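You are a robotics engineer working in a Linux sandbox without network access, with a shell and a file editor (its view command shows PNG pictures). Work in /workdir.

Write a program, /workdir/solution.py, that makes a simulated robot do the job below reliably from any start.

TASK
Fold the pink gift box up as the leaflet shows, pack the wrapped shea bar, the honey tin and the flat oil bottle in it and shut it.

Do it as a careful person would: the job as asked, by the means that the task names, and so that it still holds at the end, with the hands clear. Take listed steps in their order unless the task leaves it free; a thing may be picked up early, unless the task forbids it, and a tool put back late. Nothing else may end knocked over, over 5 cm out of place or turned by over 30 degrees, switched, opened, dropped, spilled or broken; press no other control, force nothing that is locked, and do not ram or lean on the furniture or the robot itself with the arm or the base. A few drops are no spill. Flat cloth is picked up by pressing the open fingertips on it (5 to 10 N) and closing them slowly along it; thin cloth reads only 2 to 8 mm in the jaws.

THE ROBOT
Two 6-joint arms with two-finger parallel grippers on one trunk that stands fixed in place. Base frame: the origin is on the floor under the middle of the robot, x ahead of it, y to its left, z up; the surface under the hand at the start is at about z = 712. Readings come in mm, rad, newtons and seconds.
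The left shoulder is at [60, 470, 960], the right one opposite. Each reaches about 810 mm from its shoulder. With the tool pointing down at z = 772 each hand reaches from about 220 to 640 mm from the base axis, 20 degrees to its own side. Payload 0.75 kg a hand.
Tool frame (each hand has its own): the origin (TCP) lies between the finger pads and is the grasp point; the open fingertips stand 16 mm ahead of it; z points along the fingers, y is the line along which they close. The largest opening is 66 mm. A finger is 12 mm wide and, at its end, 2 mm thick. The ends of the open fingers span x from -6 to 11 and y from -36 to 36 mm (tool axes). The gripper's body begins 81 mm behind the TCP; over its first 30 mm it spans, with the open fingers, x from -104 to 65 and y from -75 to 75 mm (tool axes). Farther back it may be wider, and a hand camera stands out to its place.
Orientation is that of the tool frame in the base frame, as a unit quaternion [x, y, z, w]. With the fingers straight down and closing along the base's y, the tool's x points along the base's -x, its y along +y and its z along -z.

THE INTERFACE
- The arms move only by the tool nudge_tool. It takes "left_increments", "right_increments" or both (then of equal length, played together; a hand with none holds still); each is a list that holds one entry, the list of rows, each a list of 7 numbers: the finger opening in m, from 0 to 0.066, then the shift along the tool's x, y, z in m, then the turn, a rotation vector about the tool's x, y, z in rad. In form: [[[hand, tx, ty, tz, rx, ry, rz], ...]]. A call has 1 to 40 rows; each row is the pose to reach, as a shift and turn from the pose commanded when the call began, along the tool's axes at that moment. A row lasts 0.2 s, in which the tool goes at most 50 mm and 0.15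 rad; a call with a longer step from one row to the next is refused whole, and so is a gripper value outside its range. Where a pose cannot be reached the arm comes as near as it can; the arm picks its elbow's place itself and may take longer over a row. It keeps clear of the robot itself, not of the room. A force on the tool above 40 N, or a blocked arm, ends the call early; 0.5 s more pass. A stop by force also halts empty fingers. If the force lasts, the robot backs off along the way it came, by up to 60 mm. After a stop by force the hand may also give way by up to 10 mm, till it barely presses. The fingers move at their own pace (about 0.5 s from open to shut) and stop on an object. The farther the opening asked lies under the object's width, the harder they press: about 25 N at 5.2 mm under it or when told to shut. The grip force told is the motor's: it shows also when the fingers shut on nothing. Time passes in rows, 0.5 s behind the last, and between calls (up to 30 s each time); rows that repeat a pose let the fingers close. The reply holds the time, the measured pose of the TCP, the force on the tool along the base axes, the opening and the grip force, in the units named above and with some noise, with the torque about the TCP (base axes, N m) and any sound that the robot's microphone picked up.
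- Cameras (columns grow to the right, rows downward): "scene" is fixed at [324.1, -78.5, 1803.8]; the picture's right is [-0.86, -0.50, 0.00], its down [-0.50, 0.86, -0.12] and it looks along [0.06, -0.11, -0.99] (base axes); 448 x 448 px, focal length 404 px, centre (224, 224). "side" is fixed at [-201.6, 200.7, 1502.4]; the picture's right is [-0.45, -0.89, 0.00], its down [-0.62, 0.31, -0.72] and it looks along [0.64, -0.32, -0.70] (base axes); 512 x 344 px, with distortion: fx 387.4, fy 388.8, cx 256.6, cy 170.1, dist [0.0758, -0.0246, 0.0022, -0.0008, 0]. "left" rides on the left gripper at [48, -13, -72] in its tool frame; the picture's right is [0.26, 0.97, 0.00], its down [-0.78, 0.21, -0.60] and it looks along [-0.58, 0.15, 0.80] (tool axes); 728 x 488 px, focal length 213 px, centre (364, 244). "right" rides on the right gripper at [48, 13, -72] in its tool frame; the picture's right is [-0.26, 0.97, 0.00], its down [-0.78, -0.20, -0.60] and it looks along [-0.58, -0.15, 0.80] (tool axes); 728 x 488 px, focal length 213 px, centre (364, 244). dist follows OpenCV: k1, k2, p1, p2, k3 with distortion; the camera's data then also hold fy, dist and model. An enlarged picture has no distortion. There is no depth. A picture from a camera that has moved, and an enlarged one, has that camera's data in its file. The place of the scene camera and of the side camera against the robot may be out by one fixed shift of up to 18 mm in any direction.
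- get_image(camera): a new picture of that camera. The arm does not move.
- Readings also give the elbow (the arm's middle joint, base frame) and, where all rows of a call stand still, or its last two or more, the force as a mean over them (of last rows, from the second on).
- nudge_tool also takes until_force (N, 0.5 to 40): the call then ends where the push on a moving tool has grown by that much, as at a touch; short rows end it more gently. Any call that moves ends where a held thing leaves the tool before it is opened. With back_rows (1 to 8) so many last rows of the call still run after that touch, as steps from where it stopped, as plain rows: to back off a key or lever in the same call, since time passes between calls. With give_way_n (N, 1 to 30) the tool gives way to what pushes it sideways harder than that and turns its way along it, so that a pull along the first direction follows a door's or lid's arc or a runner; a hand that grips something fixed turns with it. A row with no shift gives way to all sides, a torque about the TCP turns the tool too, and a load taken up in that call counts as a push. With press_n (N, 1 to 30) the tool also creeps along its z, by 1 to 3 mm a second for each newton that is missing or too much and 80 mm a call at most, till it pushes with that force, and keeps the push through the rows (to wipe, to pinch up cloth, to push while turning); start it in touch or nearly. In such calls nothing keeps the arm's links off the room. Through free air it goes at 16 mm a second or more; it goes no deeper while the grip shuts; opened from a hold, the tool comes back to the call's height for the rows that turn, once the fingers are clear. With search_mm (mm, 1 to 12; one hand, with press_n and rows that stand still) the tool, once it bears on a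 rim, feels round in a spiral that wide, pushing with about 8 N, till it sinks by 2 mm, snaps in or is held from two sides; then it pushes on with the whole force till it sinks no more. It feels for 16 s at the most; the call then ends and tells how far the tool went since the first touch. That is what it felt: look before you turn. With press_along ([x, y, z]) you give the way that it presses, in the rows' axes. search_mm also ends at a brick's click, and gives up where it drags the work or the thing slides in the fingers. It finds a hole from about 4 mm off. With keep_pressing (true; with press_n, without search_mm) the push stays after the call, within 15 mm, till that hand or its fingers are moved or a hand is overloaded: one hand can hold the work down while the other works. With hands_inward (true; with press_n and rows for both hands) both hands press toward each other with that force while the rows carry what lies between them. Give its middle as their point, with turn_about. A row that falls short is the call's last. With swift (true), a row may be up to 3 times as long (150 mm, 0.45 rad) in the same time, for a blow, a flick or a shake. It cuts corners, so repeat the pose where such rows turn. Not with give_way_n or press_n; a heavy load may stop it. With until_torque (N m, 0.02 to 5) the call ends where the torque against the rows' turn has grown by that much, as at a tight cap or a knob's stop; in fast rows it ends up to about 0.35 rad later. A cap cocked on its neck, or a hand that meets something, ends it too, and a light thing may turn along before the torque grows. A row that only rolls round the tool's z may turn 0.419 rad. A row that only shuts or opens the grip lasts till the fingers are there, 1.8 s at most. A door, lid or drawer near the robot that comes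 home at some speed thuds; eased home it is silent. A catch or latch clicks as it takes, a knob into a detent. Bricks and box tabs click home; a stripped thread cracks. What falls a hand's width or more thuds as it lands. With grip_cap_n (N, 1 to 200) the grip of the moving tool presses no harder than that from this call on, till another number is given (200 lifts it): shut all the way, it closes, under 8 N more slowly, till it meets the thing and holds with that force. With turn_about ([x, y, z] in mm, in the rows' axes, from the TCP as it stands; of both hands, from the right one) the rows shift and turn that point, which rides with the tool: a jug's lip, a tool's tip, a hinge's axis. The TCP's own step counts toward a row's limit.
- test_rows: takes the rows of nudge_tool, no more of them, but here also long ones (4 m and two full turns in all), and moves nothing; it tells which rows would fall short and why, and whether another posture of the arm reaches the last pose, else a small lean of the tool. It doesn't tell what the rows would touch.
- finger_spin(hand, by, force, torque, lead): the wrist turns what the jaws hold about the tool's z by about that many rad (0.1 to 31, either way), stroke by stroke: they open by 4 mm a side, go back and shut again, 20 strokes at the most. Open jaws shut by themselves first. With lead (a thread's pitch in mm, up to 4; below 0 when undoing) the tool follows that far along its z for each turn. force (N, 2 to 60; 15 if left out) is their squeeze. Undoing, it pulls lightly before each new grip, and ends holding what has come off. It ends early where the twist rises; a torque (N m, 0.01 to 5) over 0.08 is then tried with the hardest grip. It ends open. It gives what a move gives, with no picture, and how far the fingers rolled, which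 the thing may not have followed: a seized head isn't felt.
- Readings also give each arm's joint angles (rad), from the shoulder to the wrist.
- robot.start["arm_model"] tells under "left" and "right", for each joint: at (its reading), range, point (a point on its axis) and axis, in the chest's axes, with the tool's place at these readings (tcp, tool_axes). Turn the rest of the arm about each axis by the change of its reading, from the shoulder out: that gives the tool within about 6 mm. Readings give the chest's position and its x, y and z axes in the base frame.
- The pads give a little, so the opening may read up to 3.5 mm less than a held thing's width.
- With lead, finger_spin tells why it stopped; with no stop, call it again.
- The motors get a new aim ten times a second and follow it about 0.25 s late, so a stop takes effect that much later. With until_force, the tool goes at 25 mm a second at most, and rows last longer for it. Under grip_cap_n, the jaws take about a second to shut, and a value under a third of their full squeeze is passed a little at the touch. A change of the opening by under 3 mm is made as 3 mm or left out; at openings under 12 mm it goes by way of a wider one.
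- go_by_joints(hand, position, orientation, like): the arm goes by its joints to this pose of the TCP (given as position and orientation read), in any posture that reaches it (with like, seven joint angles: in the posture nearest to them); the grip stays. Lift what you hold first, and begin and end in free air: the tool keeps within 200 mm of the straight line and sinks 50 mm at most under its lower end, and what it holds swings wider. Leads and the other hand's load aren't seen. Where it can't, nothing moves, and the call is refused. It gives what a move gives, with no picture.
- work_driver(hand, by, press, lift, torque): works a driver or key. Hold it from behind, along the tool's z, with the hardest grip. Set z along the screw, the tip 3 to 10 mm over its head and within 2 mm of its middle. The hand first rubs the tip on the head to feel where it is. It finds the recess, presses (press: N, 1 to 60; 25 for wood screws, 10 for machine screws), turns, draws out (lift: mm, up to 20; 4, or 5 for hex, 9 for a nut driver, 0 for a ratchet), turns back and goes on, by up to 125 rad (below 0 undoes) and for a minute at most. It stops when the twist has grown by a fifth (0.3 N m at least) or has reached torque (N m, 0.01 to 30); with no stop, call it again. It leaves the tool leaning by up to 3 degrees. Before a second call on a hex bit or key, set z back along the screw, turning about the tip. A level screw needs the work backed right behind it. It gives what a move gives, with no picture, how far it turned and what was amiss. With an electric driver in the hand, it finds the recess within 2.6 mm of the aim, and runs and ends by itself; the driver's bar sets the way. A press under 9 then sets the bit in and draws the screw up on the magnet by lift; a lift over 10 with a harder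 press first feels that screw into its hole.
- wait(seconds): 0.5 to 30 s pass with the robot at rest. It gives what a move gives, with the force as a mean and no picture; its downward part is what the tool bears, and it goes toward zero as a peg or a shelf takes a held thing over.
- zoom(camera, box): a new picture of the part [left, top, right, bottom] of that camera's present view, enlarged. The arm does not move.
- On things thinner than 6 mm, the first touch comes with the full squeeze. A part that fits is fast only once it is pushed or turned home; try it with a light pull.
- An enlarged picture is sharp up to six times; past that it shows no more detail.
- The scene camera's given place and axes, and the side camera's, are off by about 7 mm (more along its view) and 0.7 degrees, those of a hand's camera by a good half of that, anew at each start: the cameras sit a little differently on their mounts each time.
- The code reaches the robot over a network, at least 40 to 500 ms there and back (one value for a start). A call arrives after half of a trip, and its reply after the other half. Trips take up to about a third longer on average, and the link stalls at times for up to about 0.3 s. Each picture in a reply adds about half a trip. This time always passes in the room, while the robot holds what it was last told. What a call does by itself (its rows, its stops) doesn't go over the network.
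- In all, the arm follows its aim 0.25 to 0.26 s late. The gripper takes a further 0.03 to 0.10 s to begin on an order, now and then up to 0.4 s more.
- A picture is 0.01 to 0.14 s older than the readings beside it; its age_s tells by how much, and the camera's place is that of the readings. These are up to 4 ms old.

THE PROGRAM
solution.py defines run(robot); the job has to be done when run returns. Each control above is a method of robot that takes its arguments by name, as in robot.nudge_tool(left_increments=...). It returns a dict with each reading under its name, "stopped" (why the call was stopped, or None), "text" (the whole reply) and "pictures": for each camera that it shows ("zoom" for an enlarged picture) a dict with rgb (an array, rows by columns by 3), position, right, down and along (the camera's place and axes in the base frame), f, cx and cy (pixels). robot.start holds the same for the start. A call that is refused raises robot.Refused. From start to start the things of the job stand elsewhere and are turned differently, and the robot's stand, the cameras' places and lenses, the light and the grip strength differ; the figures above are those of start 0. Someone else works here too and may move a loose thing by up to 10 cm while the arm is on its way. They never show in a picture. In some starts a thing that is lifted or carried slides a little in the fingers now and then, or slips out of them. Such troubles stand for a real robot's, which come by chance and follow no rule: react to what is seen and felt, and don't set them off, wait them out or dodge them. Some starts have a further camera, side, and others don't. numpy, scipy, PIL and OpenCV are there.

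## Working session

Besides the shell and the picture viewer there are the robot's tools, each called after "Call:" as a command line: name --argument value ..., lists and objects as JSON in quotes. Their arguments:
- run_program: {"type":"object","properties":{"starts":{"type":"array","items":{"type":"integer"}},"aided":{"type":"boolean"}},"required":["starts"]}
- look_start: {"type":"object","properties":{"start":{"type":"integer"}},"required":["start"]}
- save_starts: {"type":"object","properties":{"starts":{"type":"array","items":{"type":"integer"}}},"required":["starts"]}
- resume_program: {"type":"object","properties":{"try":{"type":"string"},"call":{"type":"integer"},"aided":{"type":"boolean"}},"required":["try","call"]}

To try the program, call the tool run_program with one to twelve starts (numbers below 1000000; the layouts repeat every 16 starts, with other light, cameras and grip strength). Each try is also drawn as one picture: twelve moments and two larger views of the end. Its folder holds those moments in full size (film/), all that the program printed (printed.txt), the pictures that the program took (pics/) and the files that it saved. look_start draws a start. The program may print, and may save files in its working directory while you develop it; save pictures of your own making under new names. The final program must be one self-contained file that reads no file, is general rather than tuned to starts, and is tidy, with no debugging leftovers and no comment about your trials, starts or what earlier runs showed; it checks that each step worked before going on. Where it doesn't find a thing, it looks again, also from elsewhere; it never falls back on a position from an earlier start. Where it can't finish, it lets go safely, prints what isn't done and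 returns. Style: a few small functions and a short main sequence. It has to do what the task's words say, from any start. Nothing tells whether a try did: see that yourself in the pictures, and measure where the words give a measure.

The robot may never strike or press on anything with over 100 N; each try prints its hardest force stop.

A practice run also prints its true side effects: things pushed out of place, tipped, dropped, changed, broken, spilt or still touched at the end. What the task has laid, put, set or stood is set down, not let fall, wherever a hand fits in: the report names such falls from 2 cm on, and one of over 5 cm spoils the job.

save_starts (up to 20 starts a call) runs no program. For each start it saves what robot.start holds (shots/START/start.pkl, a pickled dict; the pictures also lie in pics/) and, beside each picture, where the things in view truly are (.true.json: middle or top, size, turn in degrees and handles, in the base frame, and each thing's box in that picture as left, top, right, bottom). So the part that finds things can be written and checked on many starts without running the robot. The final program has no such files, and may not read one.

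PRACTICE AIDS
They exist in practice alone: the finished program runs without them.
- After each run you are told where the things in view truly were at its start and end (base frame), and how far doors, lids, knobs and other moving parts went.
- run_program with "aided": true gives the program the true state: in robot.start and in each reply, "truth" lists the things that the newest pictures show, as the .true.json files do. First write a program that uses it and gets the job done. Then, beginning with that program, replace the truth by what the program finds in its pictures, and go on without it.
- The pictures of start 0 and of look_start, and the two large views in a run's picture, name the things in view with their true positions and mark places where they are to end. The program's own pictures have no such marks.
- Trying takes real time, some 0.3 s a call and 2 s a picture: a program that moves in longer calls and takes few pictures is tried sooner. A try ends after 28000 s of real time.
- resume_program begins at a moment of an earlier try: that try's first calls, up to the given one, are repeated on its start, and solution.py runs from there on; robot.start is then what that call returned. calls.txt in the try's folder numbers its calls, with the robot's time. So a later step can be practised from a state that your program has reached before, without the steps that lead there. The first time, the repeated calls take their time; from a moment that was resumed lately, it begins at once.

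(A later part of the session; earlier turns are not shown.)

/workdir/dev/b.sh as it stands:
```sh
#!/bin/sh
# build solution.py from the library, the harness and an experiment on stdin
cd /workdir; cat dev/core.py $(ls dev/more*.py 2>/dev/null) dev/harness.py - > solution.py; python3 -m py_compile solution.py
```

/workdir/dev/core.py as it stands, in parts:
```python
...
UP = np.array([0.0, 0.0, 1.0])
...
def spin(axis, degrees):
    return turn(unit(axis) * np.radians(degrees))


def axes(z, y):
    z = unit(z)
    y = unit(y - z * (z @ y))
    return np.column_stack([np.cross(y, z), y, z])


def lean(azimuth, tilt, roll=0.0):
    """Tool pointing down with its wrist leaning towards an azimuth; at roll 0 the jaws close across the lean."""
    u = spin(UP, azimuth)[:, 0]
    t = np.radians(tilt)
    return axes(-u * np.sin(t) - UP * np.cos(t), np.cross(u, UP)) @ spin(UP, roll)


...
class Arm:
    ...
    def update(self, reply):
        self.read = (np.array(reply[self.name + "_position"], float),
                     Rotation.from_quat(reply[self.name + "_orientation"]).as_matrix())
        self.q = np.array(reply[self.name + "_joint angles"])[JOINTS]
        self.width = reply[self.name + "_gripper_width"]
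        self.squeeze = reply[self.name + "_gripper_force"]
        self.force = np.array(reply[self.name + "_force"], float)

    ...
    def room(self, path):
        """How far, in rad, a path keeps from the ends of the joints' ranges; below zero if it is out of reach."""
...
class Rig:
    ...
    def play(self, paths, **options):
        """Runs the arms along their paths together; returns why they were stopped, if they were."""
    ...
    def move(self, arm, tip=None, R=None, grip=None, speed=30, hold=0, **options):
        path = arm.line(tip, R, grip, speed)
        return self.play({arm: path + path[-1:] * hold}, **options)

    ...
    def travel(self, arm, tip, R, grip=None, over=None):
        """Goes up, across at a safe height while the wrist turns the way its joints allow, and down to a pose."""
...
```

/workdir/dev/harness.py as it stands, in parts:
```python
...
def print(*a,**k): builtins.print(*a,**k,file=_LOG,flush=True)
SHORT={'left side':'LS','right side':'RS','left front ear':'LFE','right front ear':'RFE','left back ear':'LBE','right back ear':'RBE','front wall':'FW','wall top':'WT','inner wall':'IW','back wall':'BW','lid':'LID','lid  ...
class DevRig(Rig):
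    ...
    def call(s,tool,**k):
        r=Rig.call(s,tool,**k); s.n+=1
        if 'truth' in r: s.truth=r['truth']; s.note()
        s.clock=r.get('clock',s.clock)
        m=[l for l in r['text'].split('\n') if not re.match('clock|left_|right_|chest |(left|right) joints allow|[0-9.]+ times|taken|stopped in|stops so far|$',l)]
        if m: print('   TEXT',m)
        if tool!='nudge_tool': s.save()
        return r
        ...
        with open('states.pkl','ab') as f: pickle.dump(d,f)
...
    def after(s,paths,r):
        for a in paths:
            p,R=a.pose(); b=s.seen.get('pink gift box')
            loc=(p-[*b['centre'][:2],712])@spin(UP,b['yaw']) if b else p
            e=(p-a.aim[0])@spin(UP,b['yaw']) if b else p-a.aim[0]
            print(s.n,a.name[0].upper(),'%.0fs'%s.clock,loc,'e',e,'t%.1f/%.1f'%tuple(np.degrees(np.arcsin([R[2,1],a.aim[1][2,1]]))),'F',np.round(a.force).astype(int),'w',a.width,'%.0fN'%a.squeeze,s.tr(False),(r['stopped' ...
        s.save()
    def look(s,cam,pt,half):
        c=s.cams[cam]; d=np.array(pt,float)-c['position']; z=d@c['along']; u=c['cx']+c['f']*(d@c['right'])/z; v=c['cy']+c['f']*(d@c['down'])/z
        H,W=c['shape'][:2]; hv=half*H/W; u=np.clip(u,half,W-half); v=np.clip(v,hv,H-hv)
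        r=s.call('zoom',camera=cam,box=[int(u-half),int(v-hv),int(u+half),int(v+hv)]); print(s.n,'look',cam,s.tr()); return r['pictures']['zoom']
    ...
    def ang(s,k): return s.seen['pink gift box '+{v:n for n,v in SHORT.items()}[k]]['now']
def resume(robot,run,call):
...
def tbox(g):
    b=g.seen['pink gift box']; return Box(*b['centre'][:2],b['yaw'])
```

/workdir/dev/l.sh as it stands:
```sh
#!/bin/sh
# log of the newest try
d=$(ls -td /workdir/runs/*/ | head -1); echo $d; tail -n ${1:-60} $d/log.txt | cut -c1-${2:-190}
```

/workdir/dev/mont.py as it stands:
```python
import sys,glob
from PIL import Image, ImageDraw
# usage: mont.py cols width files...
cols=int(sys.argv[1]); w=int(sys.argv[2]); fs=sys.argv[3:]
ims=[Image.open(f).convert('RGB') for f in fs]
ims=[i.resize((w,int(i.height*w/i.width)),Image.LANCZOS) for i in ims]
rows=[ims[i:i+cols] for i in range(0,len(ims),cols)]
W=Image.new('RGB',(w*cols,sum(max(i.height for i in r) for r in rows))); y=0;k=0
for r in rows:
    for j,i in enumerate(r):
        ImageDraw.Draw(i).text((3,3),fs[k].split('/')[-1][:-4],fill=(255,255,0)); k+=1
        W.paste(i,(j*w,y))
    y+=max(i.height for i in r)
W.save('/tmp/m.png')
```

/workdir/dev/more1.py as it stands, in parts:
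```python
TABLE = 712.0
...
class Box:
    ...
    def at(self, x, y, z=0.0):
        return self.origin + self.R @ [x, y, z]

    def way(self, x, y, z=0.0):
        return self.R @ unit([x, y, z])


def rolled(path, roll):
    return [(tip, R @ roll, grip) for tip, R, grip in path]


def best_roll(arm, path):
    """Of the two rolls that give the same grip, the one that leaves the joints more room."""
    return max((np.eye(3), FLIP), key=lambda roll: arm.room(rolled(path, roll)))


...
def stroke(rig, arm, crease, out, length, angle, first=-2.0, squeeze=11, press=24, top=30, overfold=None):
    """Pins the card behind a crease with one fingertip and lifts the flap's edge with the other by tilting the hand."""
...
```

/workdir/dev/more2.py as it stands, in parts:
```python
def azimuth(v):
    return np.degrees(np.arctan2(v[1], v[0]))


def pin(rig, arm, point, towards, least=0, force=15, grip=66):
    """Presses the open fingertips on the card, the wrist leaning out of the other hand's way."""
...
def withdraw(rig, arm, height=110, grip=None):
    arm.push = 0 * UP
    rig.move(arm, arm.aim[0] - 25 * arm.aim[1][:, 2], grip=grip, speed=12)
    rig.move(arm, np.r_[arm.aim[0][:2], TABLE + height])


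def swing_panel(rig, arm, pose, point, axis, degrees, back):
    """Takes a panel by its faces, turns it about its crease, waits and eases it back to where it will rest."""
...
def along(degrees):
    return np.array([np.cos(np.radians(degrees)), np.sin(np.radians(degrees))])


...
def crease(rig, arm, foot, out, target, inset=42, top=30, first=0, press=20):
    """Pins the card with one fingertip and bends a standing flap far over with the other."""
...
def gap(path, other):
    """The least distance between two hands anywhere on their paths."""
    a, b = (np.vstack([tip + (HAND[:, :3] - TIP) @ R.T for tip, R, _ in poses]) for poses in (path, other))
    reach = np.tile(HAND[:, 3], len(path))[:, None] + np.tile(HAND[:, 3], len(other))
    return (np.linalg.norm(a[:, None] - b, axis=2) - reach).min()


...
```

```bash
cd /workdir; dev/l.sh 90 | sed 's/LS=[0-9]* RS=[0-9]* LFE=[0-9]* RFE=[0-9]* LBE=[0-9]* RBE=[0-9]* FW=[0-9]* WT=[0-9]* IW=[0-9]*//'
```

```text
/workdir/runs/046_start15/
274 R 664s [ 74.9 -58.5  85.8] e [  7.   12.7 -27.8] t15.8/17.8 F [ 1  1 -2] w 0.0 4N (356 -30 714 y-179 t0) LS=89 RS=89 RFE=89 LBE=85 RBE=84 FW=89 WT=86 IW=92 
275 R 669s [ 38.4 263.7 109.5] e [ 8.  14.2 -8.5] t-4.0/-0.0 F [ 2  2 -2] w 65.9 0N (356 -30 714 y-179 t0) LS=89 RS=89 RFE=89 LBE=85 FW=89 WT=86 IW=92 
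277 R 672s [ 33.3 251.4 116.8] e [ 2.9  1.9 -1.2] t-0.2/-0.0 F [ 1  2 -1] w 65.9 0N (356 -30 714 y-179 t0) LS=89 RS=89 RFE=89 LBE=85 FW=89 WT=86 IW=92 
278 L 677s [ 3.  -1.9 26. ] e [ 3.  -1.9 -2. ] t0.4/0.0 F [-2  3  0] w 65.9 0N (356 -30 714 y-179 t0) LS=89 RS=89 RFE=89 LBE=85 RBE=84 FW=89 WT=86 IW=92 
279 L 678s [0.8 1.  9.6] e [ 0.8  1.  -0.4] t0.1/0.0 F [-2  3  2] w 65.9 0N (356 -30 714 y-179 t0) LS=89 RS=89 RFE=89 LBE=85 RBE=84 FW=89 WT=86 IW=92 
280 L 680s [0.1 1.6 5.3] e [0.1 1.6 2.3] t-0.2/0.0 F [-2  4  7] w 65.9 0N (356 -30 713 y-179 t0) LS=89 RS=89 RFE=89 LBE=85 RBE=84 FW=89 WT=86 IW=92 
281 L 681s [0.1 1.6 4.9] e [ 0.1  1.6 -0.4] t-0.1/0.0 F [ 3 -4 17] w 65.9 0N (356 -30 713 y-179 t0) LS=89 RS=89 RFE=89 LBE=85 RBE=84 FW=89 WT=86 IW=92 
282 R 687s [ 94.3 200.7  17.8] e [0.9 0.7 0.2] t4.2/4.5 F [-1 -2  2] w 65.9 0N (355 -30 713 y-179 t0) LS=89 RS=89 RFE=89 LBE=85 RBE=84 FW=89 WT=86 IW=92 
283 R 688s [ 93.5 201.3   9.9] e [0.1 1.3 0.3] t4.5/4.5 F [ 0 -2  2] w 65.9 0N (355 -30 713 y-179 t0) LS=89 RS=89 RFE=89 LBE=85 RBE=84 FW=89 WT=86 IW=92 
284 R 690s [ 93.3 201.    5.3] e [-0.1  0.9  2.7] t4.5/4.5 F [-4 -4 16] w 65.9 0N (355 -30 713 y-179 t0) LS=89 RS=89 RFE=89 LBE=85 RBE=84 FW=89 WT=86 IW=92 
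285 R 691s [ 87.5 199.8   6.8] e [ 1.1 -0.3  1.4] t4.6/4.5 F [-1 -1 -3] w 65.9 0N (355 -30 713 y-179 t0) LS=89 RS=89 RFE=89 LBE=85 RBE=84 FW=89 WT=86 IW=92 
286 R 692s [ 89.1 201.8   3.9] e [ 2.6  1.7 -0.7] t1.8/2.0 F [-4 -4 26] w 65.9 0N (355 -30 713 y-179 t0) LS=89 RS=89 RFE=89 LBE=85 RBE=84 FW=89 WT=86 IW=92 
287 R 700s [ 80.7 202.4  19.5] e [ 0.6  1.4 -1.4] t-29.4/-30.0 F [-7 -4 28] w 56.9 8N (355 -29 713 y-179 t0) LS=89 RS=89 RFE=89 LBE=85 RBE=84 FW=89 WT=86 IW=92 RW=50 
288 R 701s [ 83.9 200.8  23.1] e [-0.2 -0.2 -0.1] t-30.0/-30.0 F [ 2  2 -2] w 65.9 0N (355 -29 713 y-179 t0) LS=89 RS=89 RFE=89 LBE=85 RBE=84 FW=89 WT=86 IW=92 RW=21 
289 R 703s [ 67.7 199.8  60.1] e [-1.4 -1.3  0.9] t-29.7/-30.0 F [-1  0 -2] w 65.9 0N (355 -29 713 y-179 t0) LS=89 RS=89 RFE=89 LBE=85 RBE=84 FW=89 WT=86 IW=92 RW=21 
== (355 -29 713 y-179 t0) LS=89 RS=89 RFE=89 LBE=85 RBE=84 FW=89 WT=86 IW=92 RW=21
290 R 706s [ 91.2 200.8  33.8] e [-0.4  0.8  1.7] t4.5/4.5 F [1 0 1] w 65.9 0N (355 -29 713 y-179 t0) LS=89 RS=89 RFE=89 LBE=85 RBE=84 FW=89 WT=86 IW=92 RW=21 
291 R 707s [ 92.  200.9  10.9] e [0.4 0.9 1.2] t4.5/4.5 F [-1  0  2] w 65.9 0N (355 -29 713 y-179 t0) LS=89 RS=89 RFE=89 LBE=85 RBE=84 FW=89 WT=86 IW=92 RW=21 
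292 R 708s [ 91.7 200.8   5.1] e [0.1 0.8 2.5] t4.6/4.5 F [-5 -5 19] w 65.9 0N (355 -29 713 y-179 t0) LS=89 RS=89 RFE=89 LBE=85 RBE=84 FW=89 WT=86 IW=92 RW=21 
293 R 710s [ 84.6 197.6   7.5] e [ 0.  -2.4  2.4] t4.7/4.5 F [ 0 -1 -1] w 65.9 0N (355 -29 713 y-179 t0) LS=89 RS=89 RFE=89 LBE=85 RBE=84 FW=89 WT=86 IW=92 RW=21 
294 R 711s [ 87.2 201.3   3.7] e [ 2.5  1.3 -0.6] t1.9/2.0 F [-4 -4 25] w 65.5 0N (355 -29 713 y-179 t0) LS=89 RS=89 RFE=89 LBE=85 RBE=84 FW=89 WT=86 IW=92 RW=21 
295 R 719s [ 72.3 200.6  15.5] e [-3.   0.6 -3.4] t-29.3/-30.0 F [-3 -2 23] w 41.3 0N (355 -29 713 y-179 t0) LS=89 RS=89 RFE=89 LBE=85 RBE=84 FW=89 WT=86 IW=92 RW=88 
296 R 721s [ 66.9 200.8  12.9] e [ 0.1  0.8 -1.1] t-29.8/-30.0 F [-6 -5 29] w 29.2 0N (355 -29 713 y-179 t0) LS=89 RS=89 RFE=89 LBE=85 RBE=84 FW=89 WT=86 IW=92 RW=107 
298 R 728s [ 80.9 200.5  22.5] e [-1.4  0.5 -0.4] t-29.6/-30.0 F [ 2  0 -2] w 65.5 0N (355 -29 713 y-179 t0) LS=89 RS=89 RFE=89 LBE=85 RBE=84 FW=89 WT=86 IW=92 RW=61 
299 R 729s [ 65.6 200.8  59.9] e [-1.7  0.8  1. ] t-29.8/-30.0 F [ 0  0 -2] w 65.5 0N (355 -29 713 y-179 t0) LS=89 RS=89 RFE=89 LBE=85 RBE=84 FW=89 WT=86 IW=92 RW=61 
== (355 -29 713 y-179 t0) LS=89 RS=89 RFE=89 LBE=85 RBE=84 FW=89 WT=86 IW=92 RW=61
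300 R 736s [-94.7 200.2  19. ] e [-0.3  0.2  1.4] t4.5/4.5 F [-4 -1  0] w 65.5 0N (355 -29 713 y-179 t0) LS=89 RS=89 RFE=89 LBE=85 RBE=84 FW=89 WT=86 IW=92 
301 R 737s [-95.1 200.2  11.3] e [-0.7  0.2  1.7] t4.6/4.5 F [-3 -2  1] w 65.5 0N (355 -29 713 y-179 t0) LS=89 RS=89 RFE=89 LBE=85 RBE=84 FW=89 WT=86 IW=92 
302 R 739s [-96.9 199.5   3.8] e [-2.5 -0.5  1.1] t4.1/4.5 F [-2  0  5] w 65.5 0N (355 -29 713 y-179 t0) LS=89 RS=89 RFE=89 LBE=85 RBE=84 FW=89 WT=86 IW=92 
303 R 740s [-90.7 200.6   6.4] e [-3.3  0.6  2.6] t4.0/4.5 F [ 5  1 -2] w 65.9 1N (355 -29 713 y-179 t0) LS=89 RS=89 RFE=89 LBE=85 RBE=84 FW=89 WT=86 IW=92 BW=1 
304 R 742s [-89.4 202.3   3.1] e [-1.9  2.3  0.1] t1.7/2.0 F [ 7  2 30] w 65.5 0N (355 -29 713 y-179 t0) LS=89 RS=89 RFE=89 LBE=85 RBE=84 FW=89 WT=86 IW=92 LW=1 
305 R 749s [-77.5 201.6  16.6] e [ 4.5  1.5 -2.8] t-28.8/-30.0 F [ 2  1 12] w 47.6 0N (354 -29 713 y-179 t0) LS=89 RS=89 RFE=89 LBE=85 RBE=84 FW=89 WT=86 IW=92 LW=4 
306 R 752s [-67.1 201.2  10.7] e [ 2.3  1.2 -1.3] t-29.6/-30.0 F [-1 -2 27] w 23.4 0N (354 -29 713 y-179 t0) LS=89 RS=89 RFE=89 LBE=85 RBE=84 FW=89 WT=86 IW=92 LW=4 
308 R 758s [-86.7 199.8  24. ] e [-0.6 -0.2  2.4] t-30.3/-30.0 F [-1  0 -1] w 65.9 0N (354 -29 713 y-179 t0) LS=89 RS=89 RFE=89 LBE=85 RBE=84 FW=89 WT=86 IW=92 LW=4 
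309 R 759s [-71.7 198.6  56.6] e [-0.7 -1.4 -1. ] t-30.1/-30.0 F [ 2  2 -2] w 65.9 0N (354 -29 713 y-179 t0) LS=89 RS=89 RFE=89 LBE=85 RBE=84 FW=89 WT=86 IW=92 LW=4 
== (354 -29 713 y-179 t0) LS=89 RS=89 RFE=89 LBE=85 RBE=84 FW=89 WT=86 IW=92 LW=4
310 R 763s [-93.  201.9  20.1] e [ 1.3  1.9 -0.3] t4.7/4.5 F [-2 -1  1] w 65.9 0N (354 -29 713 y-179 t0) LS=89 RS=89 RFE=89 LBE=85 RBE=84 FW=89 WT=86 IW=92 LW=4 
311 R 764s [-94.2 200.7  11.3] e [0.1 0.7 1.7] t4.4/4.5 F [-2 -1  1] w 65.9 0N (354 -29 713 y-179 t0) LS=89 RS=89 RFE=89 LBE=85 RBE=84 FW=89 WT=86 IW=92 LW=4 
312 R 766s [-92.9 201.2   3.9] e [1.4 1.2 1.3] t4.8/4.5 F [-6 -2  8] w 65.1 0N (354 -29 713 y-179 t0) LS=89 RS=89 RFE=89 LBE=85 RBE=84 FW=89 WT=86 IW=92 LW=4 
313 R 767s [-89.6 200.7   6.7] e [-2.4  0.7  2.8] t4.0/4.5 F [ 4  1 -3] w 65.9 0N (354 -29 713 y-179 t0) LS=89 RS=89 RFE=89 LBE=85 RBE=84 FW=89 WT=86 IW=92 LW=5 
314 R 768s [-89. 202.   3.] e [-1.6  2.  -0.1] t2.0/2.0 F [ 5  1 27] w 65.9 0N (354 -29 713 y-179 t0) LS=89 RS=89 RFE=89 LBE=85 RBE=84 FW=89 WT=86 IW=92 LW=2 
315 R 776s [-85.5 201.9  19.3] e [-1.5  3.4  0.1] t-29.8/-30.0 F [9 1 9] w 55.0 5N (354 -29 713 y-180 t0) LS=89 RS=89 RFE=89 LBE=85 RBE=84 FW=89 WT=86 IW=92 LW=51 
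316 R 779s [-95.2 201.9  16.7] e [-13.4   5.9   4.5] t-30.8/-30.0 F [13  0 20] w 44.9 9N (351 -29 713 y178 t0) LS=89 RS=89 RFE=89 LBE=85 RBE=84 FW=89 WT=86 IW=92 LW=40 
318 R 785s [-98.9 196.4  23.4] e [-0.6  1.3  1.6] t-29.9/-30.0 F [-1  0  0] w 65.9 0N (351 -29 713 y178 t0) LS=89 RS=89 RFE=89 LBE=85 RBE=84 FW=89 WT=86 IW=92 LW=23 
319 R 786s [-82.7 194.   58.1] e [ 0.6 -1.9  0.4] t-30.3/-30.0 F [ 3  2 -3] w 65.9 0N (351 -29 713 y178 t0) LS=89 RS=89 RFE=89 LBE=85 RBE=84 FW=89 WT=86 IW=92 LW=23 
== (351 -29 713 y178 t0) LS=89 RS=89 RFE=89 LBE=85 RBE=84 FW=89 WT=86 IW=92 LW=23
320 R 792s [  1.5 268.7  16.6] e [ 1.5  1.4 -1. ] t3.9/4.5 F [-2 -1  1] w 65.9 0N (351 -29 713 y178 t0) LS=89 RS=89 RFE=89 LBE=85 RBE=84 FW=89 WT=86 IW=92 
321 R 793s [ -1.2 267.8   9.8] e [-1.2  0.5  0.2] t4.2/4.5 F [-1 -1  1] w 65.9 0N (351 -29 713 y178 t0) LS=89 RS=89 RFE=89 LBE=85 RBE=84 FW=89 WT=86 IW=92 
322 R 795s [ -0.4 268.3   4.3] e [-0.4  1.   1.7] t4.3/4.5 F [-5 -2 11] w 65.9 0N (351 -29 713 y178 t0) LS=89 RS=89 RFE=89 LBE=85 RBE=84 FW=89 WT=86 IW=92 
323 R 796s [ -2.9 261.    6.4] e [-2.9  0.7  2.1] t4.5/4.5 F [-1 -2  0] w 65.9 0N (351 -29 713 y178 t0) LS=89 RS=89 RFE=89 LBE=85 RBE=84 FW=89 WT=86 IW=92 
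324 R 797s [ -0.9 262.2   3.1] e [-0.9  1.8 -0.4] t2.1/2.0 F [-3 -4 24] w 65.9 0N (351 -29 713 y178 t0) LS=89 RS=89 RFE=89 LBE=85 RBE=84 FW=89 WT=86 IW=92 
325 R 805s [ -0.9 254.4  19.2] e [-0.9  0.1 -0.9] t-29.0/-30.0 F [-4 -6 26] w 57.3 6N (351 -29 713 y178 t0) LS=89 RS=89 RFE=89 LBE=85 RBE=84 FW=89 WT=86 IW=92 FLAP=51 
326 R 806s [  0.8 257.8  22.8] e [ 0.8 -0.2  0.6] t-29.9/-30.0 F [ 2  2 -2] w 65.9 0N (351 -29 713 y178 t0) LS=89 RS=89 RFE=89 LBE=85 RBE=84 FW=89 WT=86 IW=92 FLAP=22 
327 R 808s [  0.1 241.7  59.5] e [ 0.1 -1.2  1.4] t-29.7/-30.0 F [ 0  0 -1] w 65.9 0N (351 -29 713 y178 t0) LS=89 RS=89 RFE=89 LBE=85 RBE=84 FW=89 WT=86 IW=92 FLAP=22 
== (351 -29 713 y178 t0) LS=89 RS=89 RFE=89 LBE=85 RBE=84 FW=89 WT=86 IW=92 FLAP=22
328 R 810s [ -0.5 266.2  33.9] e [-0.5  2.   0.5] t4.5/4.5 F [0 1 1] w 65.9 0N (351 -29 713 y178 t0) LS=89 RS=89 RFE=89 LBE=85 RBE=84 FW=89 WT=86 IW=92 FLAP=22 
329 R 812s [  0.2 266.1  10.1] e [0.2 1.8 0.5] t4.4/4.5 F [-2  0  1] w 65.9 0N (351 -29 713 y178 t0) LS=89 RS=89 RFE=89 LBE=85 RBE=84 FW=89 WT=86 IW=92 FLAP=22 
330 R 814s [ -0.6 265.6   4.3] e [-0.6  1.3  1.7] t4.6/4.5 F [-4 -2 11] w 65.9 0N (351 -29 713 y178 t0) LS=89 RS=89 RFE=89 LBE=85 RBE=84 FW=89 WT=86 IW=92 FLAP=22 
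331 R 815s [ -1.2 257.7   6.5] e [-1.2  0.5  2.1] t4.6/4.5 F [-1 -2  0] w 65.9 0N (351 -29 713 y178 t0) LS=89 RS=89 RFE=89 LBE=85 RBE=84 FW=89 WT=86 IW=92 FLAP=22 
332 R 816s [  1.1 259.7   3.2] e [ 1.1  2.3 -0.4] t1.8/2.0 F [-4 -4 26] w 65.9 0N (351 -29 713 y178 t0) LS=89 RS=89 RFE=89 LBE=85 RBE=84 FW=89 WT=86 IW=92 FLAP=22 
333 R 824s [  0.7 244.5  14.9] e [ 0.7 -3.8 -3.5] t-29.0/-30.0 F [-3 -2 24] w 40.6 0N (351 -29 713 y178 t0) LS=89 RS=89 RFE=89 LBE=85 RBE=84 FW=89 WT=86 IW=92 FLAP=92 RW=60 
334 R 826s [  0.5 237.3  11.2] e [ 0.5 -1.1 -1.5] t-29.2/-30.0 F [-4 -6 28] w 24.6 0N (351 -29 713 y178 t0) LS=89 RS=89 RFE=89 LBE=85 RBE=84 FW=89 WT=86 IW=92 FLAP=118 RW=60 
336 R 833s [  5.2 254.5  22.3] e [ 0.7 -0.4  0.1] t-29.8/-30.0 F [ 3  3 -2] w 65.5 0N (351 -29 713 y179 t0) LS=89 RS=89 RFE=89 LBE=85 RBE=84 FW=89 WT=86 IW=92 FLAP=67 
337 R 834s [  5.  238.3  60.4] e [ 0.8 -1.6  2.2] t-29.7/-30.0 F [ 0 -1 -2] w 65.5 0N (351 -29 713 y179 t0) LS=89 RS=89 RFE=89 LBE=85 RBE=84 FW=89 WT=86 IW=92 FLAP=67 
== (351 -29 713 y179 t0) LS=89 RS=89 RFE=89 LBE=85 RBE=84 FW=89 WT=86 IW=92 FLAP=67
338 look side (351 -29 713 y179 t0) LS=89 RS=89 RFE=89 LBE=85 RBE=84 FW=89 WT=86 IW=92 FLAP=67
```

```bash
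cd /workdir; python3 - <<'E'
s=open('dev/harness.py').read()
old=s[s.index("    def tr(s):"):s.index("    def after(s,paths,r):")]
new='''    def tr(s,full=True):
        d=s.seen; b=d.get('pink gift box'); cur={}
        if b: cur['box']='(%d %d %d y%d t%d)'%(*b['centre'],b['yaw'],b['tilt'])
        cur.update({v:'%s=%d'%(v,round(d['pink gift box '+k]['now'])) for k,v in SHORT.items() if 'pink gift box '+k in d})
        last=s.__dict__.get('last',{}); s.last=cur
        return ' '.join(v for k,v in cur.items() if (full and not v.endswith('=0')) or (not full and last.get(k)!=v))
'''
s=s.replace(old,new).replace("'%.0fN'%a.squeeze,s.tr(),","'%.0fN'%a.squeeze,s.tr(False),")
open('dev/harness.py','w').write(s)
E
dev/b.sh <<'E'
def run(robot):
    g=resume(robot,'046_start15',337)
    L,R=g.left,g.right
    b=tbox(g); stroke(g,R,b.at(-82.2,200),b.way(-1,0),39.3,g.ang('LW'),overfold=110)
    print('==',g.tr())
    for sx in (-1,1):
        b=tbox(g); crease(g,R,b.at(82.2*sx,200),b.way(sx,0),154,inset=38)
        print('==',g.tr())
    b=tbox(g); crease(g,R,b.at(0,252.4),b.way(0,1),154,inset=38)
    print('==',g.tr())
    g.look('side',tbox(g).at(0,150),90)
E
```

```text
(no output)
```

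Call:
resume_program --try "046_start15" --call 337 --aided true

```text
start 15: the program ran to its end; ended at 914 s after 32 calls; force stops 0; side effects: kit box is still touched; picture: runs/047_start15/film.png
truly, at the start (base frame, mm): pink gift box middle [432.0, -93.0, 713.0], turned 178.0 degrees; wrapped shea bar middle [586.0, 116.0, 722.0], turned -154.0 degrees; pink gift box inside top [432.0, -94.0, 715.0], turned 178.0 degrees; honey tin middle [274.0, 125.0, 722.0], turned -2.0 degrees; flat oil bottle middle [470.0, 131.0, 721.0], turned 162.0 degrees; pink gift box right side middle [321.0, -88.0, 713.0], turned to 0.0 degrees (shut 90.0, open 0.0); pink gift box right front ear middle [325.0, 9.0, 713.0], turned to -0.0 degrees (shut 90.0, open 0.0); pink gift box right back ear middle [317.0, -183.0, 713.0], turned to 0.0 degrees (shut 90.0, open 0.0); pink gift box front wall middle [436.0, 3.0, 713.0], turned to -0.0 degrees (shut 90.0, open 0.0); pink gift box back wall middle [428.0, -188.0, 713.0], turned to -0.0 degrees (shut 90.0, open 0.0); pink gift box wall top middle [437.0, 30.0, 713.0], turned to -0.0 degrees (shut 90.0, open 0.0); pink gift box inner wall middle [438.0, 57.0, 713.0], turned to 0.0 degrees (shut 90.0, open 0.0); pink gift box right lid wing middle [324.0, -278.0, 713.0], turned to 0.0 degrees (shut 90.0, open 0.0); pink gift box left side middle [542.0, -97.0, 713.0], turned to 0.0 degrees (shut 90.0, open 0.0); blue dish middle [396.0, 270.0, 719.0], turned 0.0 degrees; pink gift box lid middle [424.0, -279.0, 713.0], turned to -0.0 degrees (shut 90.0, open 0.0)
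truly, at the end (base frame, mm): pink gift box middle [351.0, -29.0, 713.0], turned 179.0 degrees; wrapped shea bar middle [586.0, 116.0, 722.0], turned -154.0 degrees; pink gift box inside top [351.0, -30.0, 715.0], turned 179.0 degrees; honey tin middle [248.0, 143.0, 722.0], turned 26.0 degrees; flat oil bottle middle [472.0, 148.0, 721.0], turned 145.0 degrees; pink gift box inner wall middle [353.0, 36.0, 738.0], turned to 92.7 degrees (shut 90.0, open 0.0); pink gift box front wall middle [353.0, 43.0, 738.0], turned to 89.4 degrees (shut 90.0, open 0.0); pink gift box wall top middle [353.0, 40.0, 762.0], turned to 86.4 degrees (shut 90.0, open 0.0); pink gift box lid flap middle [345.0, -282.0, 734.0], turned to 87.1 degrees (shut 90.0, open 0.0); pink gift box right front ear middle [295.0, 41.0, 738.0], turned to 89.6 degrees (shut 90.0, open 0.0); pink gift box left side middle [438.0, -31.0, 738.0], turned to 89.0 degrees (shut 90.0, open 0.0); pink gift box right side middle [264.0, -26.0, 738.0], turned to 89.0 degrees (shut 90.0, open 0.0); pink gift box left back ear middle [410.0, -101.0, 738.0], turned to 85.2 degrees (shut 90.0, open 0.0); pink gift box lid middle [347.0, -215.0, 714.0], turned to 0.2 degrees (shut 90.0, open 0.0); pink gift box right back ear middle [290.0, -98.0, 738.0], turned to 84.7 degrees (shut 90.0, open 0.0); pink gift box back wall middle [349.0, -124.0, 713.0], turned to 0.1 degrees (shut 90.0, open 0.0)
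truly, parts that move: pink gift box right side turns from 90 (shut) to 0 (open) degrees: 0 at the start, 0 to 89.2 on the way, 89 at the end; pink gift box right front ear turns from 90 (shut) to 0 (open) degrees: -0 at the start, -0 to 89.6 on the way, 89.6 at the end; pink gift box right back ear turns from 90 (shut) to 0 (open) degrees: 0 at the start, 0 to 84.9 on the way, 84.7 at the end; pink gift box front wall turns from 90 (shut) to 0 (open) degrees: -0 at the start, -0 to 90.6 on the way, 89.4 at the end; pink gift box back wall turns from 90 (shut) to 0 (open) degrees: -0 at the start, -0 to 1 on the way, 0.1 at the end; pink gift box wall top turns from 90 (shut) to 0 (open) degrees: -0 at the start, -0 to 88.3 on the way, 86.4 at the end; pink gift box inner wall turns from 90 (shut) to 0 (open) degrees: 0 at the start, 0 to 92.7 on the way, 92.7 at the end; pink gift box right lid wing turns from 90 (shut) to 0 (open) degrees: 0 at the start, 0 to 148 on the way, 83.1 at the end
```

```bash
cd /workdir; dev/l.sh 90
```

```text
/workdir/runs/047_start15/
338 R 839s [-91.2 199.8  33.2] e [-0.1 -0.2 -0.2] t4.6/4.5 F [-1  0  1] w 65.5 0N (351 -29 713 y179 t0) LS=89 RS=89 LFE=90 RFE=90 LBE=85 RBE=85 FW=89 WT=87 IW=92 BW=0 LID=0 FLAP=68 LW=24 RW=
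339 R 841s [-91.9 199.8  10.4] e [-0.8 -0.2  0.8] t4.4/4.5 F [-2 -2  2] w 65.5 0N IW=93 
340 R 842s [-91.1 200.4   3.9] e [0.  0.4 1.3] t4.7/4.5 F [-5 -2  8] w 65.1 0N  
341 R 844s [-84.9 200.4   6. ] e [-0.8  0.4  2. ] t4.5/4.5 F [ 3  2 -2] w 65.5 0N  
342 R 845s [-84.5 201.9   2.9] e [-0.3  1.9 -0.3] t2.0/2.0 F [ 3  1 34] w 65.5 0N  
343 R 848s [-72.  199.7  14.9] e [ 6.4  1.1 -3. ] t-29.0/-30.0 F [ 1  0 12] w 40.2 0N (351 -29 713 y178 t0) LW=96 
344 R 851s [-66.6 200.2  11.8] e [ 3.4  1.3 -1.2] t-29.5/-30.0 F [-1 -2 25] w 26.9 0N LW=118 
346 R 858s [-84.5 199.7  23.1] e [0.7 1.2 1.3] t-29.7/-30.0 F [-1  0 -1] w 65.9 0N LW=67 
347 R 859s [-70.5 198.8  58.8] e [-0.3  0.   0.9] t-30.0/-30.0 F [ 1  2 -2] w 65.9 0N WT=86 
== (351 -29 713 y178 t0) LS=89 RS=89 LFE=90 RFE=90 LBE=85 RBE=85 FW=89 WT=86 IW=93 FLAP=68 LW=67 RW=61
348 R 863s [-77.1 199.   64.5] e [ 0.1 -1.   1.5] t-0.4/-0.0 F [-3 -2  1] w 65.9 0N  
349 R 864s [-74.9 201.5  10.7] e [2.3 1.5 0.7] t0.4/-0.0 F [-2 -1  1] w 65.9 0N  
350 R 866s [-77.  200.6   4.5] e [0.2 0.6 1.5] t-0.1/-0.0 F [-4 -1  7] w 65.9 0N  
351 R 871s [-56.6 202.3  10. ] e [-3.7  2.3 -0.6] t-30.0/-30.0 F [ 6  1 18] w 19.9 0N LW=151 
353 R 876s [-73.1 199.7  31. ] e [-0.3 -0.3  1.4] t-30.2/-30.0 F [-1  0 -3] w 65.9 0N LW=86 
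354 R 877s [-58.2 199.3  80.8] e [-0.4 -0.7  0.2] t-30.2/-30.0 F [ 2  1 -2] w 65.9 0N  
== (351 -29 713 y178 t0) LS=89 RS=89 LFE=90 RFE=90 LBE=85 RBE=85 FW=89 WT=86 IW=93 FLAP=68 LW=86 RW=61
355 R 880s [ 77.9 200.6  64.1] e [0.7 0.6 1.1] t-0.3/0.0 F [-1  0  1] w 65.9 0N  
356 R 882s [ 78.1 200.4  11.2] e [0.9 0.4 1.2] t-0.2/0.0 F [0 0 2] w 65.9 0N  
357 R 884s [ 78.4 201.    4.8] e [1.2 1.  1.8] t-0.1/0.0 F [-4 -5 16] w 65.5 0N  
358 R 888s [ 55.4 200.7  10.2] e [ 2.5  0.7 -0.7] t29.9/30.0 F [-7 -4 26] w 18.7 0N RW=148 
360 R 893s [ 75.1 197.6  31.6] e [-1.1 -1.1  1.7] t29.7/30.0 F [ 3  2 -2] w 65.9 0N (351 -29 713 y179 t0) RW=83 
361 R 894s [ 60.  197.1  81.5] e [-1.3 -1.8  0.6] t29.7/30.0 F [ 0  0 -2] w 65.9 0N  
== (351 -29 713 y179 t0) LS=89 RS=89 LFE=90 RFE=90 LBE=85 RBE=85 FW=89 WT=86 IW=93 FLAP=68 LW=86 RW=83
362 R 899s [  1.9 247.9  64. ] e [1.9 0.5 1. ] t-0.0/0.0 F [0 0 1] w 65.9 0N  
363 R 900s [  0.2 248.   10.7] e [0.2 0.6 0.7] t0.1/0.0 F [-1 -1  0] w 65.9 0N  
364 R 902s [  1.  249.2   4.6] e [1.  1.8 1.6] t-0.2/0.0 F [-4 -2 11] w 65.9 0N  
365 R 907s [  0.1 225.1   9.8] e [ 0.1  2.  -0.9] t-30.0/-30.0 F [-6 -6 27] w 18.7 0N FLAP=154 
367 R 912s [ -0.2 241.9  30.4] e [-0.2 -1.   0.6] t-29.7/-30.0 F [ 2  3 -2] w 65.9 0N FLAP=87 
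368 R 913s [ -1.9 227.9  81.7] e [-1.9 -0.1  1. ] t-29.8/-30.0 F [ 0  0 -2] w 65.9 0N  
== (351 -29 713 y179 t0) LS=89 RS=89 LFE=90 RFE=90 LBE=85 RBE=85 FW=89 WT=86 IW=93 FLAP=87 LW=86 RW=83
369 look side (351 -29 713 y179 t0) LS=89 RS=89 LFE=90 RFE=90 LBE=85 RBE=85 FW=89 WT=86 IW=93 FLAP=87 LW=86 RW=83
```

```bash
cd /workdir; dev/b.sh <<'E'
def lid_point(b,wall,lid,r,off=1.5):
    y,z=48.1*along(wall)+r*along(wall+lid)+off*along(wall+lid-90)
    return b.at(0,71.6+y,1.5+z)
def run(robot):
    g=resume(robot,'047_start15',369)
    L,R=g.left,g.right
    withdraw(g,L,100)
    b=tbox(g)
    pin(g,L,b.at(0,-64,54),b.way(0,-1),least=25,force=8)
    b=tbox(g)
    swing_panel(g,R,(b.at(0,253,27),axes(-UP,b.way(0,1)),30),b.at(0,71.6,1.5),b.way(1,0),45,22)
    print('==',g.tr())
    g.look('side',tbox(g).at(0,80,50),90)
    M=lean(azimuth(b.way(0,1))+25,35,180+25)
    M=lean(azimuth(b.way(0,1)),35,180)
    pts=[lid_point(b,*s) for s in ((8,0,160),(8,0,115),(25,5,110),(45,22,100),(60,35,90),(70,44,85))]
    print([R.room([(p,M,66)]) for p in pts])
    g.travel(R,pts[0],M,66,over=TABLE+140)
    for p in pts[1:]: g.move(R,p,speed=12)
    print('==',g.tr())
    g.look('side',tbox(g).at(0,80,50),90)
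    for s in ((80,55,80),(86,62,80),(88,68,80),(88,73,80),(89,78,80),(90,82,80)):
        g.move(R,lid_point(b,*s,off=4),speed=6)
    g.look('side',tbox(g).at(0,0,50),60)
    g.call('get_image',camera='left')
    print('==',g.tr())
E
```

```text
(no output)
```

Call:
resume_program --try "047_start15" --call 369 --aided true

```text
start 15: the program ran to its end; ended at 974 s after 31 calls; force stops 0; side effects: kit box right back ear is still touched; kit box lid is still touched; picture: runs/048_start15/film.png
truly, at the start (base frame, mm): pink gift box middle [432.0, -93.0, 713.0], turned 178.0 degrees; wrapped shea bar middle [586.0, 116.0, 722.0], turned -154.0 degrees; pink gift box inside top [432.0, -94.0, 715.0], turned 178.0 degrees; honey tin middle [274.0, 125.0, 722.0], turned -2.0 degrees; flat oil bottle middle [470.0, 131.0, 721.0], turned 162.0 degrees; pink gift box right side middle [321.0, -88.0, 713.0], turned to 0.0 degrees (shut 90.0, open 0.0); pink gift box right front ear middle [325.0, 9.0, 713.0], turned to -0.0 degrees (shut 90.0, open 0.0); pink gift box right back ear middle [317.0, -183.0, 713.0], turned to 0.0 degrees (shut 90.0, open 0.0); pink gift box front wall middle [436.0, 3.0, 713.0], turned to -0.0 degrees (shut 90.0, open 0.0); pink gift box back wall middle [428.0, -188.0, 713.0], turned to -0.0 degrees (shut 90.0, open 0.0); pink gift box wall top middle [437.0, 30.0, 713.0], turned to -0.0 degrees (shut 90.0, open 0.0); pink gift box inner wall middle [438.0, 57.0, 713.0], turned to 0.0 degrees (shut 90.0, open 0.0); pink gift box right lid wing middle [324.0, -278.0, 713.0], turned to 0.0 degrees (shut 90.0, open 0.0); pink gift box left side middle [542.0, -97.0, 713.0], turned to 0.0 degrees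 (shut 90.0, open 0.0); blue dish middle [396.0, 270.0, 719.0], turned 0.0 degrees; pink gift box lid middle [424.0, -279.0, 713.0], turned to -0.0 degrees (shut 90.0, open 0.0)
truly, at the end (base frame, mm): pink gift box middle [359.0, 112.0, 713.0], turned 179.0 degrees; wrapped shea bar middle [586.0, 116.0, 722.0], turned -154.0 degrees; pink gift box inside top [359.0, 111.0, 715.0], turned 179.0 degrees; honey tin middle [246.0, 145.0, 722.0], turned 30.0 degrees; flat oil bottle middle [485.0, 173.0, 721.0], turned 137.0 degrees; pink gift box lid middle [356.0, -21.0, 803.0], turned to 36.7 degrees (shut 90.0, open 0.0); pink gift box back wall middle [357.0, 21.0, 727.0], turned to 33.7 degrees (shut 90.0, open 0.0); pink gift box right back ear middle [297.0, 43.0, 738.0], turned to 84.8 degrees (shut 90.0, open 0.0); pink gift box left back ear middle [417.0, 41.0, 738.0], turned to 85.6 degrees (shut 90.0, open 0.0); pink gift box lid flap middle [356.0, -26.0, 873.0], turned to 87.0 degrees (shut 90.0, open 0.0); pink gift box right lid wing middle [272.0, -4.0, 812.0], turned to 82.4 degrees (shut 90.0, open 0.0); pink gift box left lid wing middle [440.0, -7.0, 812.0], turned to 85.6 degrees (shut 90.0, open 0.0); pink gift box right side middle [272.0, 114.0, 738.0], turned to 89.2 degrees (shut 90.0, open 0.0); pink gift box left side middle [446.0, 111.0, 738.0], turned to 89.1 degrees (shut 90.0, open 0.0); pink gift box inner wall middle [360.0, 177.0, 738.0], turned to 93.0 degrees (shut 90.0, open 0.0); pink gift box wall top middle [360.0, 181.0, 762.0], turned to 86.1 degrees (shut 90.0, open 0.0)
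truly, parts that move: pink gift box right side turns from 90 (shut) to 0 (open) degrees: 0 at the start, 0 to 89.2 on the way, 89.2 at the end; pink gift box right front ear turns from 90 (shut) to 0 (open) degrees: -0 at the start, -0 to 90.9 on the way, 90.9 at the end; pink gift box right back ear turns from 90 (shut) to 0 (open) degrees: 0 at the start, 0 to 85.7 on the way, 84.8 at the end; pink gift box front wall turns from 90 (shut) to 0 (open) degrees: -0 at the start, -0 to 90.6 on the way, 89.4 at the end; pink gift box back wall turns from 90 (shut) to 0 (open) degrees: -0 at the start, -0.4 to 57.2 on the way, 33.7 at the end; pink gift box wall top turns from 90 (shut) to 0 (open) degrees: -0 at the start, -0 to 86.6 on the way, 86.1 at the end; pink gift box inner wall turns from 90 (shut) to 0 (open) degrees: 0 at the start, 0 to 93 on the way, 93 at the end; pink gift box right lid wing turns from 90 (shut) to 0 (open) degrees: 0 at the start, 0 to 148 on the way, 82.4 at the end
```

```bash
cd /workdir; dev/l.sh 90; d=$(ls -td runs/*/ | head -1); python3 dev/mont.py 2 700 $(ls $d/pics/*_zoom.png | tail -3) $(ls $d/pics/*_left.png | tail -1)
```

```text
/workdir/runs/048_start15/
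370 L 915s [-5.  -5.2 31.3] e [-0.2  0.4  1.9] t0.1/0.0 F [ 3 -5 -2] w 65.9 0N  
371 L 917s [ -6.5  -4.6 103.1] e [-1.7  0.9  3.1] t-0.0/0.0 F [ 1  0 -2] w 65.9 0N  
372 L 919s [  1.7 -63.6  78.2] e [ 1.7  0.4 -0.8] t-0.1/0.0 F [ 0 -1  2] w 65.9 0N  
373 L 921s [ -0.3 -64.2  60.3] e [-0.3 -0.2 -0.7] t-0.2/0.0 F [0 0 1] w 65.9 0N  
374 L 922s [  1.9 -65.8  54. ] e [ 0.9 -1.9  0. ] t0.0/0.0 F [-1  3  8] w 65.9 0N (352 -29 713 y179 t0) 
375 L 924s [  1.8 -66.1  53.8] e [ 0.8 -2.1 -0.2] t0.2/0.0 F [ 0  0 12] w 65.9 0N (352 -29 714 y179 t0) 
376 R 927s [  1.5 254.2  61.6] e [ 1.5  1.2 -0.4] t-0.0/-0.0 F [0 0 0] w 30.0 0N  
377 R 928s [  1.1 254.9  26.1] e [ 1.1  1.9 -0.9] t-0.2/-0.0 F [0 0 1] w 30.0 0N  
378 R 931s [  0.5 254.8  25.2] e [ 0.5  1.8 -1.8] t-0.2/0.0 F [-1  1  1] w 2.0 21N FLAP=89 
379 R 934s [ -1.3 184.4 148.6] e [-1.3  2.5  0.8] t-45.1/-45.0 F [-2 -5  1] w 2.0 22N (352 -29 715 y179 t1) FW=90 BW=34 LID=15 FLAP=87 
381 R 939s [ -1.3 226.  104. ] e [-1.3  2.   0.8] t-25.9/-25.7 F [ 3  3 -2] w 2.0 21N (352 -29 714 y179 t0) FW=89 BW=22 LID=4 FLAP=88 
382 R 942s [ -1.3 226.3 103.5] e [-1.3  2.3  0.4] t-25.8/-25.7 F [-1  0  0] w 17.9 0N LID=-1 FLAP=87 
383 R 943s [  1.2 212.2 127.5] e [ 1.2 -1.   1.8] t-25.7/-25.7 F [ 1  0 -3] w 17.9 0N  
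384 R 944s [  2.  212.3 110.3] e [ 2.  -0.8  0.3] t-25.5/-25.7 F [0 0 1] w 17.9 0N BW=10 
== (352 -29 714 y179 t0) LS=89 RS=89 LFE=90 RFE=90 LBE=85 RBE=85 FW=89 WT=86 IW=93 BW=10 LID=-1 FLAP=87 LW=86 RW=83
385 look side (352 -29 714 y179 t0) LS=89 RS=89 LFE=90 RFE=90 LBE=85 RBE=85 FW=89 WT=86 IW=93 BW=10 LID=-1 FLAP=87 LW=86 RW=83
[np.float64(0.42454725414791894), np.float64(0.37835278310363774), np.float64(0.4023580576491448), np.float64(0.41004225648374404), np.float64(0.3774871645047908), np.float64(0.3494455097022
386 R 952s [  2.3 278.4  30.2] e [2.3 0.5 1.2] t-0.3/0.0 F [-2  0  2] w 65.9 0N  
387 R 954s [  0.7 256.3  19.3] e [-3.2 15.9 -3.4] t0.3/0.0 F [ -4 -13   4] w 65.9 0N (356 -22 713 y179 t0) RFE=91 FW=91 LID=-4 
388 R 956s [ -2.5 233.9  74.8] e [-5.4 10.5 -0.7] t0.6/0.0 F [-1 -9  0] w 65.9 0N (359 -17 713 y178 t0) LID=9 
389 R 958s [  3.5 159.3 125.7] e [-0.5  1.  -1.3] t0.0/0.0 F [ 0 -1 -3] w 65.9 0N BW=28 LID=42 
390 R 960s [  5.2 103.4 131.7] e [ 0.1  1.9 -1.3] t-0.0/0.0 F [-2 -3  1] w 65.9 0N BW=42 LID=55 
391 R 962s [  3.9  68.  126.1] e [-1.7  0.9  1.1] t-0.0/0.0 F [-3 -4  1] w 65.9 0N BW=57 LID=57 
== (359 -17 713 y178 t0) LS=89 RS=89 LFE=90 RFE=91 LBE=85 RBE=85 FW=91 WT=86 IW=93 BW=57 LID=57 FLAP=87 LW=86 RW=83
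392 look side (359 -17 713 y178 t0) LS=89 RS=89 LFE=90 RFE=91 LBE=85 RBE=85 FW=91 WT=86 IW=93 BW=57 LID=57 FLAP=87 LW=86 RW=83
393 R 965s [ -0.9 132.3 108.9] e [-0.5 -0.1  0.7] t0.0/0.0 F [-2 -3  1] w 65.9 0N (358 77 714 y177 t0) LBE=86 RBE=86 FW=89 BW=39 LID=41 RW=82 
394 R 966s [  4.2 150.7  95.9] e [-0.3  0.4  0.6] t0.2/0.0 F [-2 -3  2] w 65.9 0N (359 112 713 y179 t0) RBE=85 BW=32 LID=36 
395 R 968s [  4.5 143.2  85.7] e [ 0.   0.3 -0.1] t0.3/0.0 F [-1 -3  2] w 65.9 0N BW=33 LID=37 
396 R 970s [  4.  140.3  79.2] e [-0.5  0.2 -0.2] t0.3/0.0 F [-2 -2  1] w 65.9 0N  
397 R 971s [  3.6 136.9  71.6] e [-0.9  0.4  0.1] t0.4/0.0 F [-2 -2  1] w 65.9 0N BW=34 
398 R 972s [  3.3 134.2  65.4] e [-1.3  0.2  0.7] t0.3/0.0 F [-3 -2  2] w 65.9 0N  
399 look side (359 112 713 y179 t0) LS=89 RS=89 LFE=90 RFE=91 LBE=86 RBE=85 FW=89 WT=86 IW=93 BW=34 LID=37 FLAP=87 LW=86 RW=82
== (359 112 713 y179 t0) LS=89 RS=89 LFE=90 RFE=91 LBE=86 RBE=85 FW=89 WT=86 IW=93 BW=34 LID=37 FLAP=87 LW=86 RW=82
```

View /tmp/m.png

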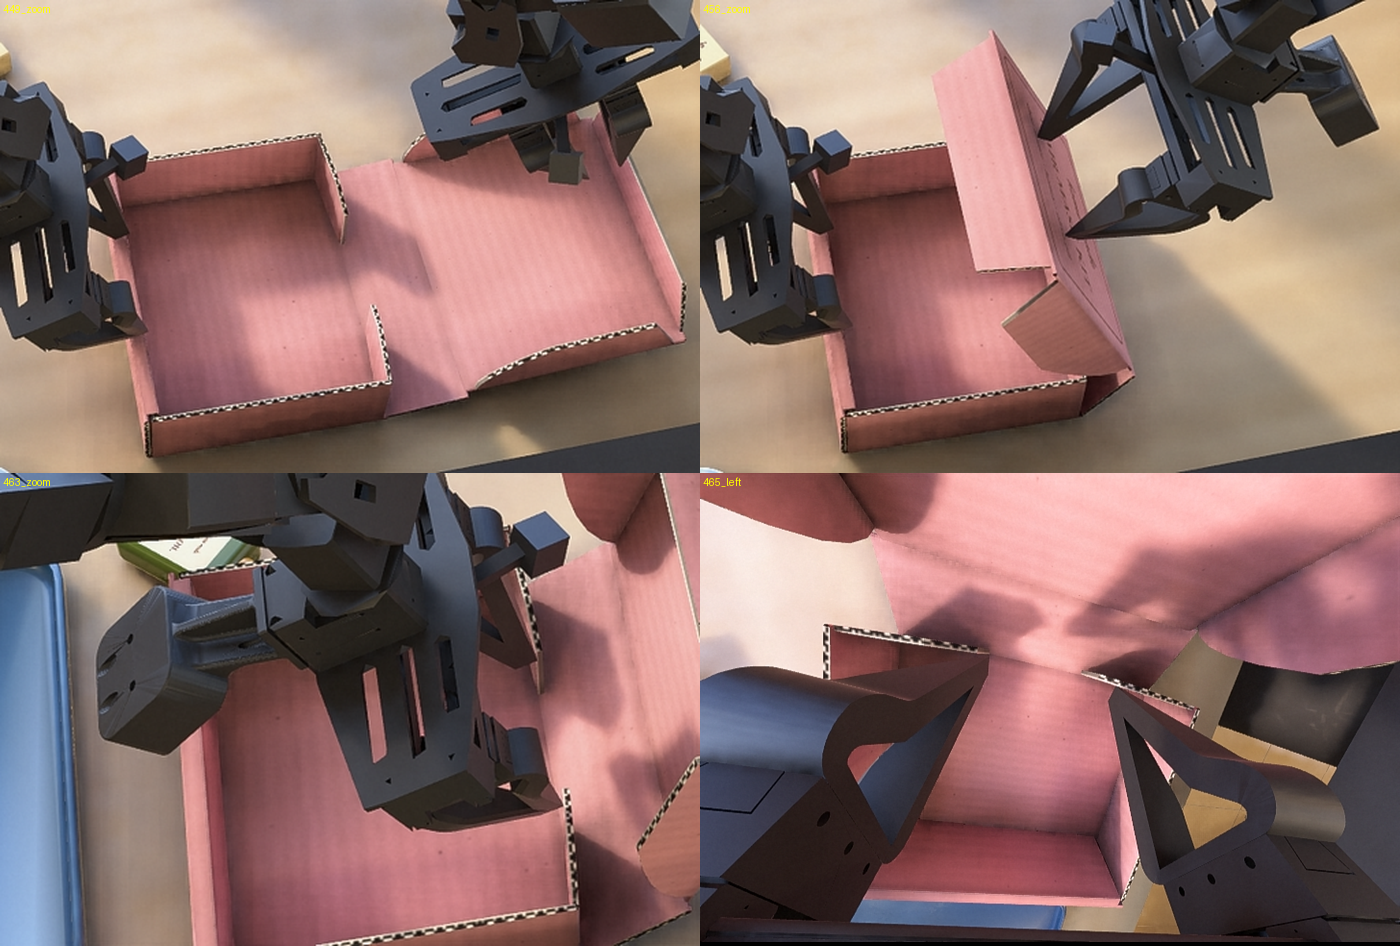

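```bash
cd /workdir; dev/b.sh <<'E'
def lid_point(b,wall,lid,r,off=1.5,x=0):
    y,z=48.1*along(wall)+r*along(wall+lid)+off*along(wall+lid-90)
    return b.at(x,71.6+y,1.5+z)
def run(robot):
    g=resume(robot,'047_start15',369)
    L,R=g.left,g.right
    b=tbox(g); crease(g,R,b.at(82.2,200),b.way(1,0),162,inset=38)
    print('==',g.tr())
    b=tbox(g)
    def wing(sx,wall,lid,t,grip=0): return lid_point(b,wall,lid,70,-20,82.5*sx),spin(b.way(1,0),t)@axes(-UP,b.way(1,0)),grip
    best=None
    for sx in (1,-1):
        path=[wing(sx,90*f,30*f*f,-35+55*f) for f in np.linspace(0,1,14)]
        path=rolled(path,best_roll(R,path)); print(sx,R.room(path),gap(path,[L.aim]))
        if best is None or R.room(path)>R.room(best): best=path
    path=best
    g.travel(R,path[0][0]+35*UP,path[0][1],30,over=TABLE+100)
    g.move(R,path[0][0],speed=12,hold=1)
    g.play({R:path[:1]*3},grip_cap_n=20)
    for i in range(0,14,2): g.play({R:path[i:i+2]})
    g.look('side',tbox(g).at(0,80,50),90)
    g.play({R:[wing(sx=1 if (path[0][0]-b.origin)@b.way(1,0)>0 else -1,wall=w,lid=l,t=0)[:1]+path[k][1:] for w,l,k in((80,24,12),(70,18,10),(60,12,9),(50,8,8))]})
    g.move(R,grip=20,hold=2)
    withdraw(g,R,230)
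    print('==',g.tr())
    g.look('side',tbox(g).at(0,80,50),90)
E
```

```text
(no output)
```

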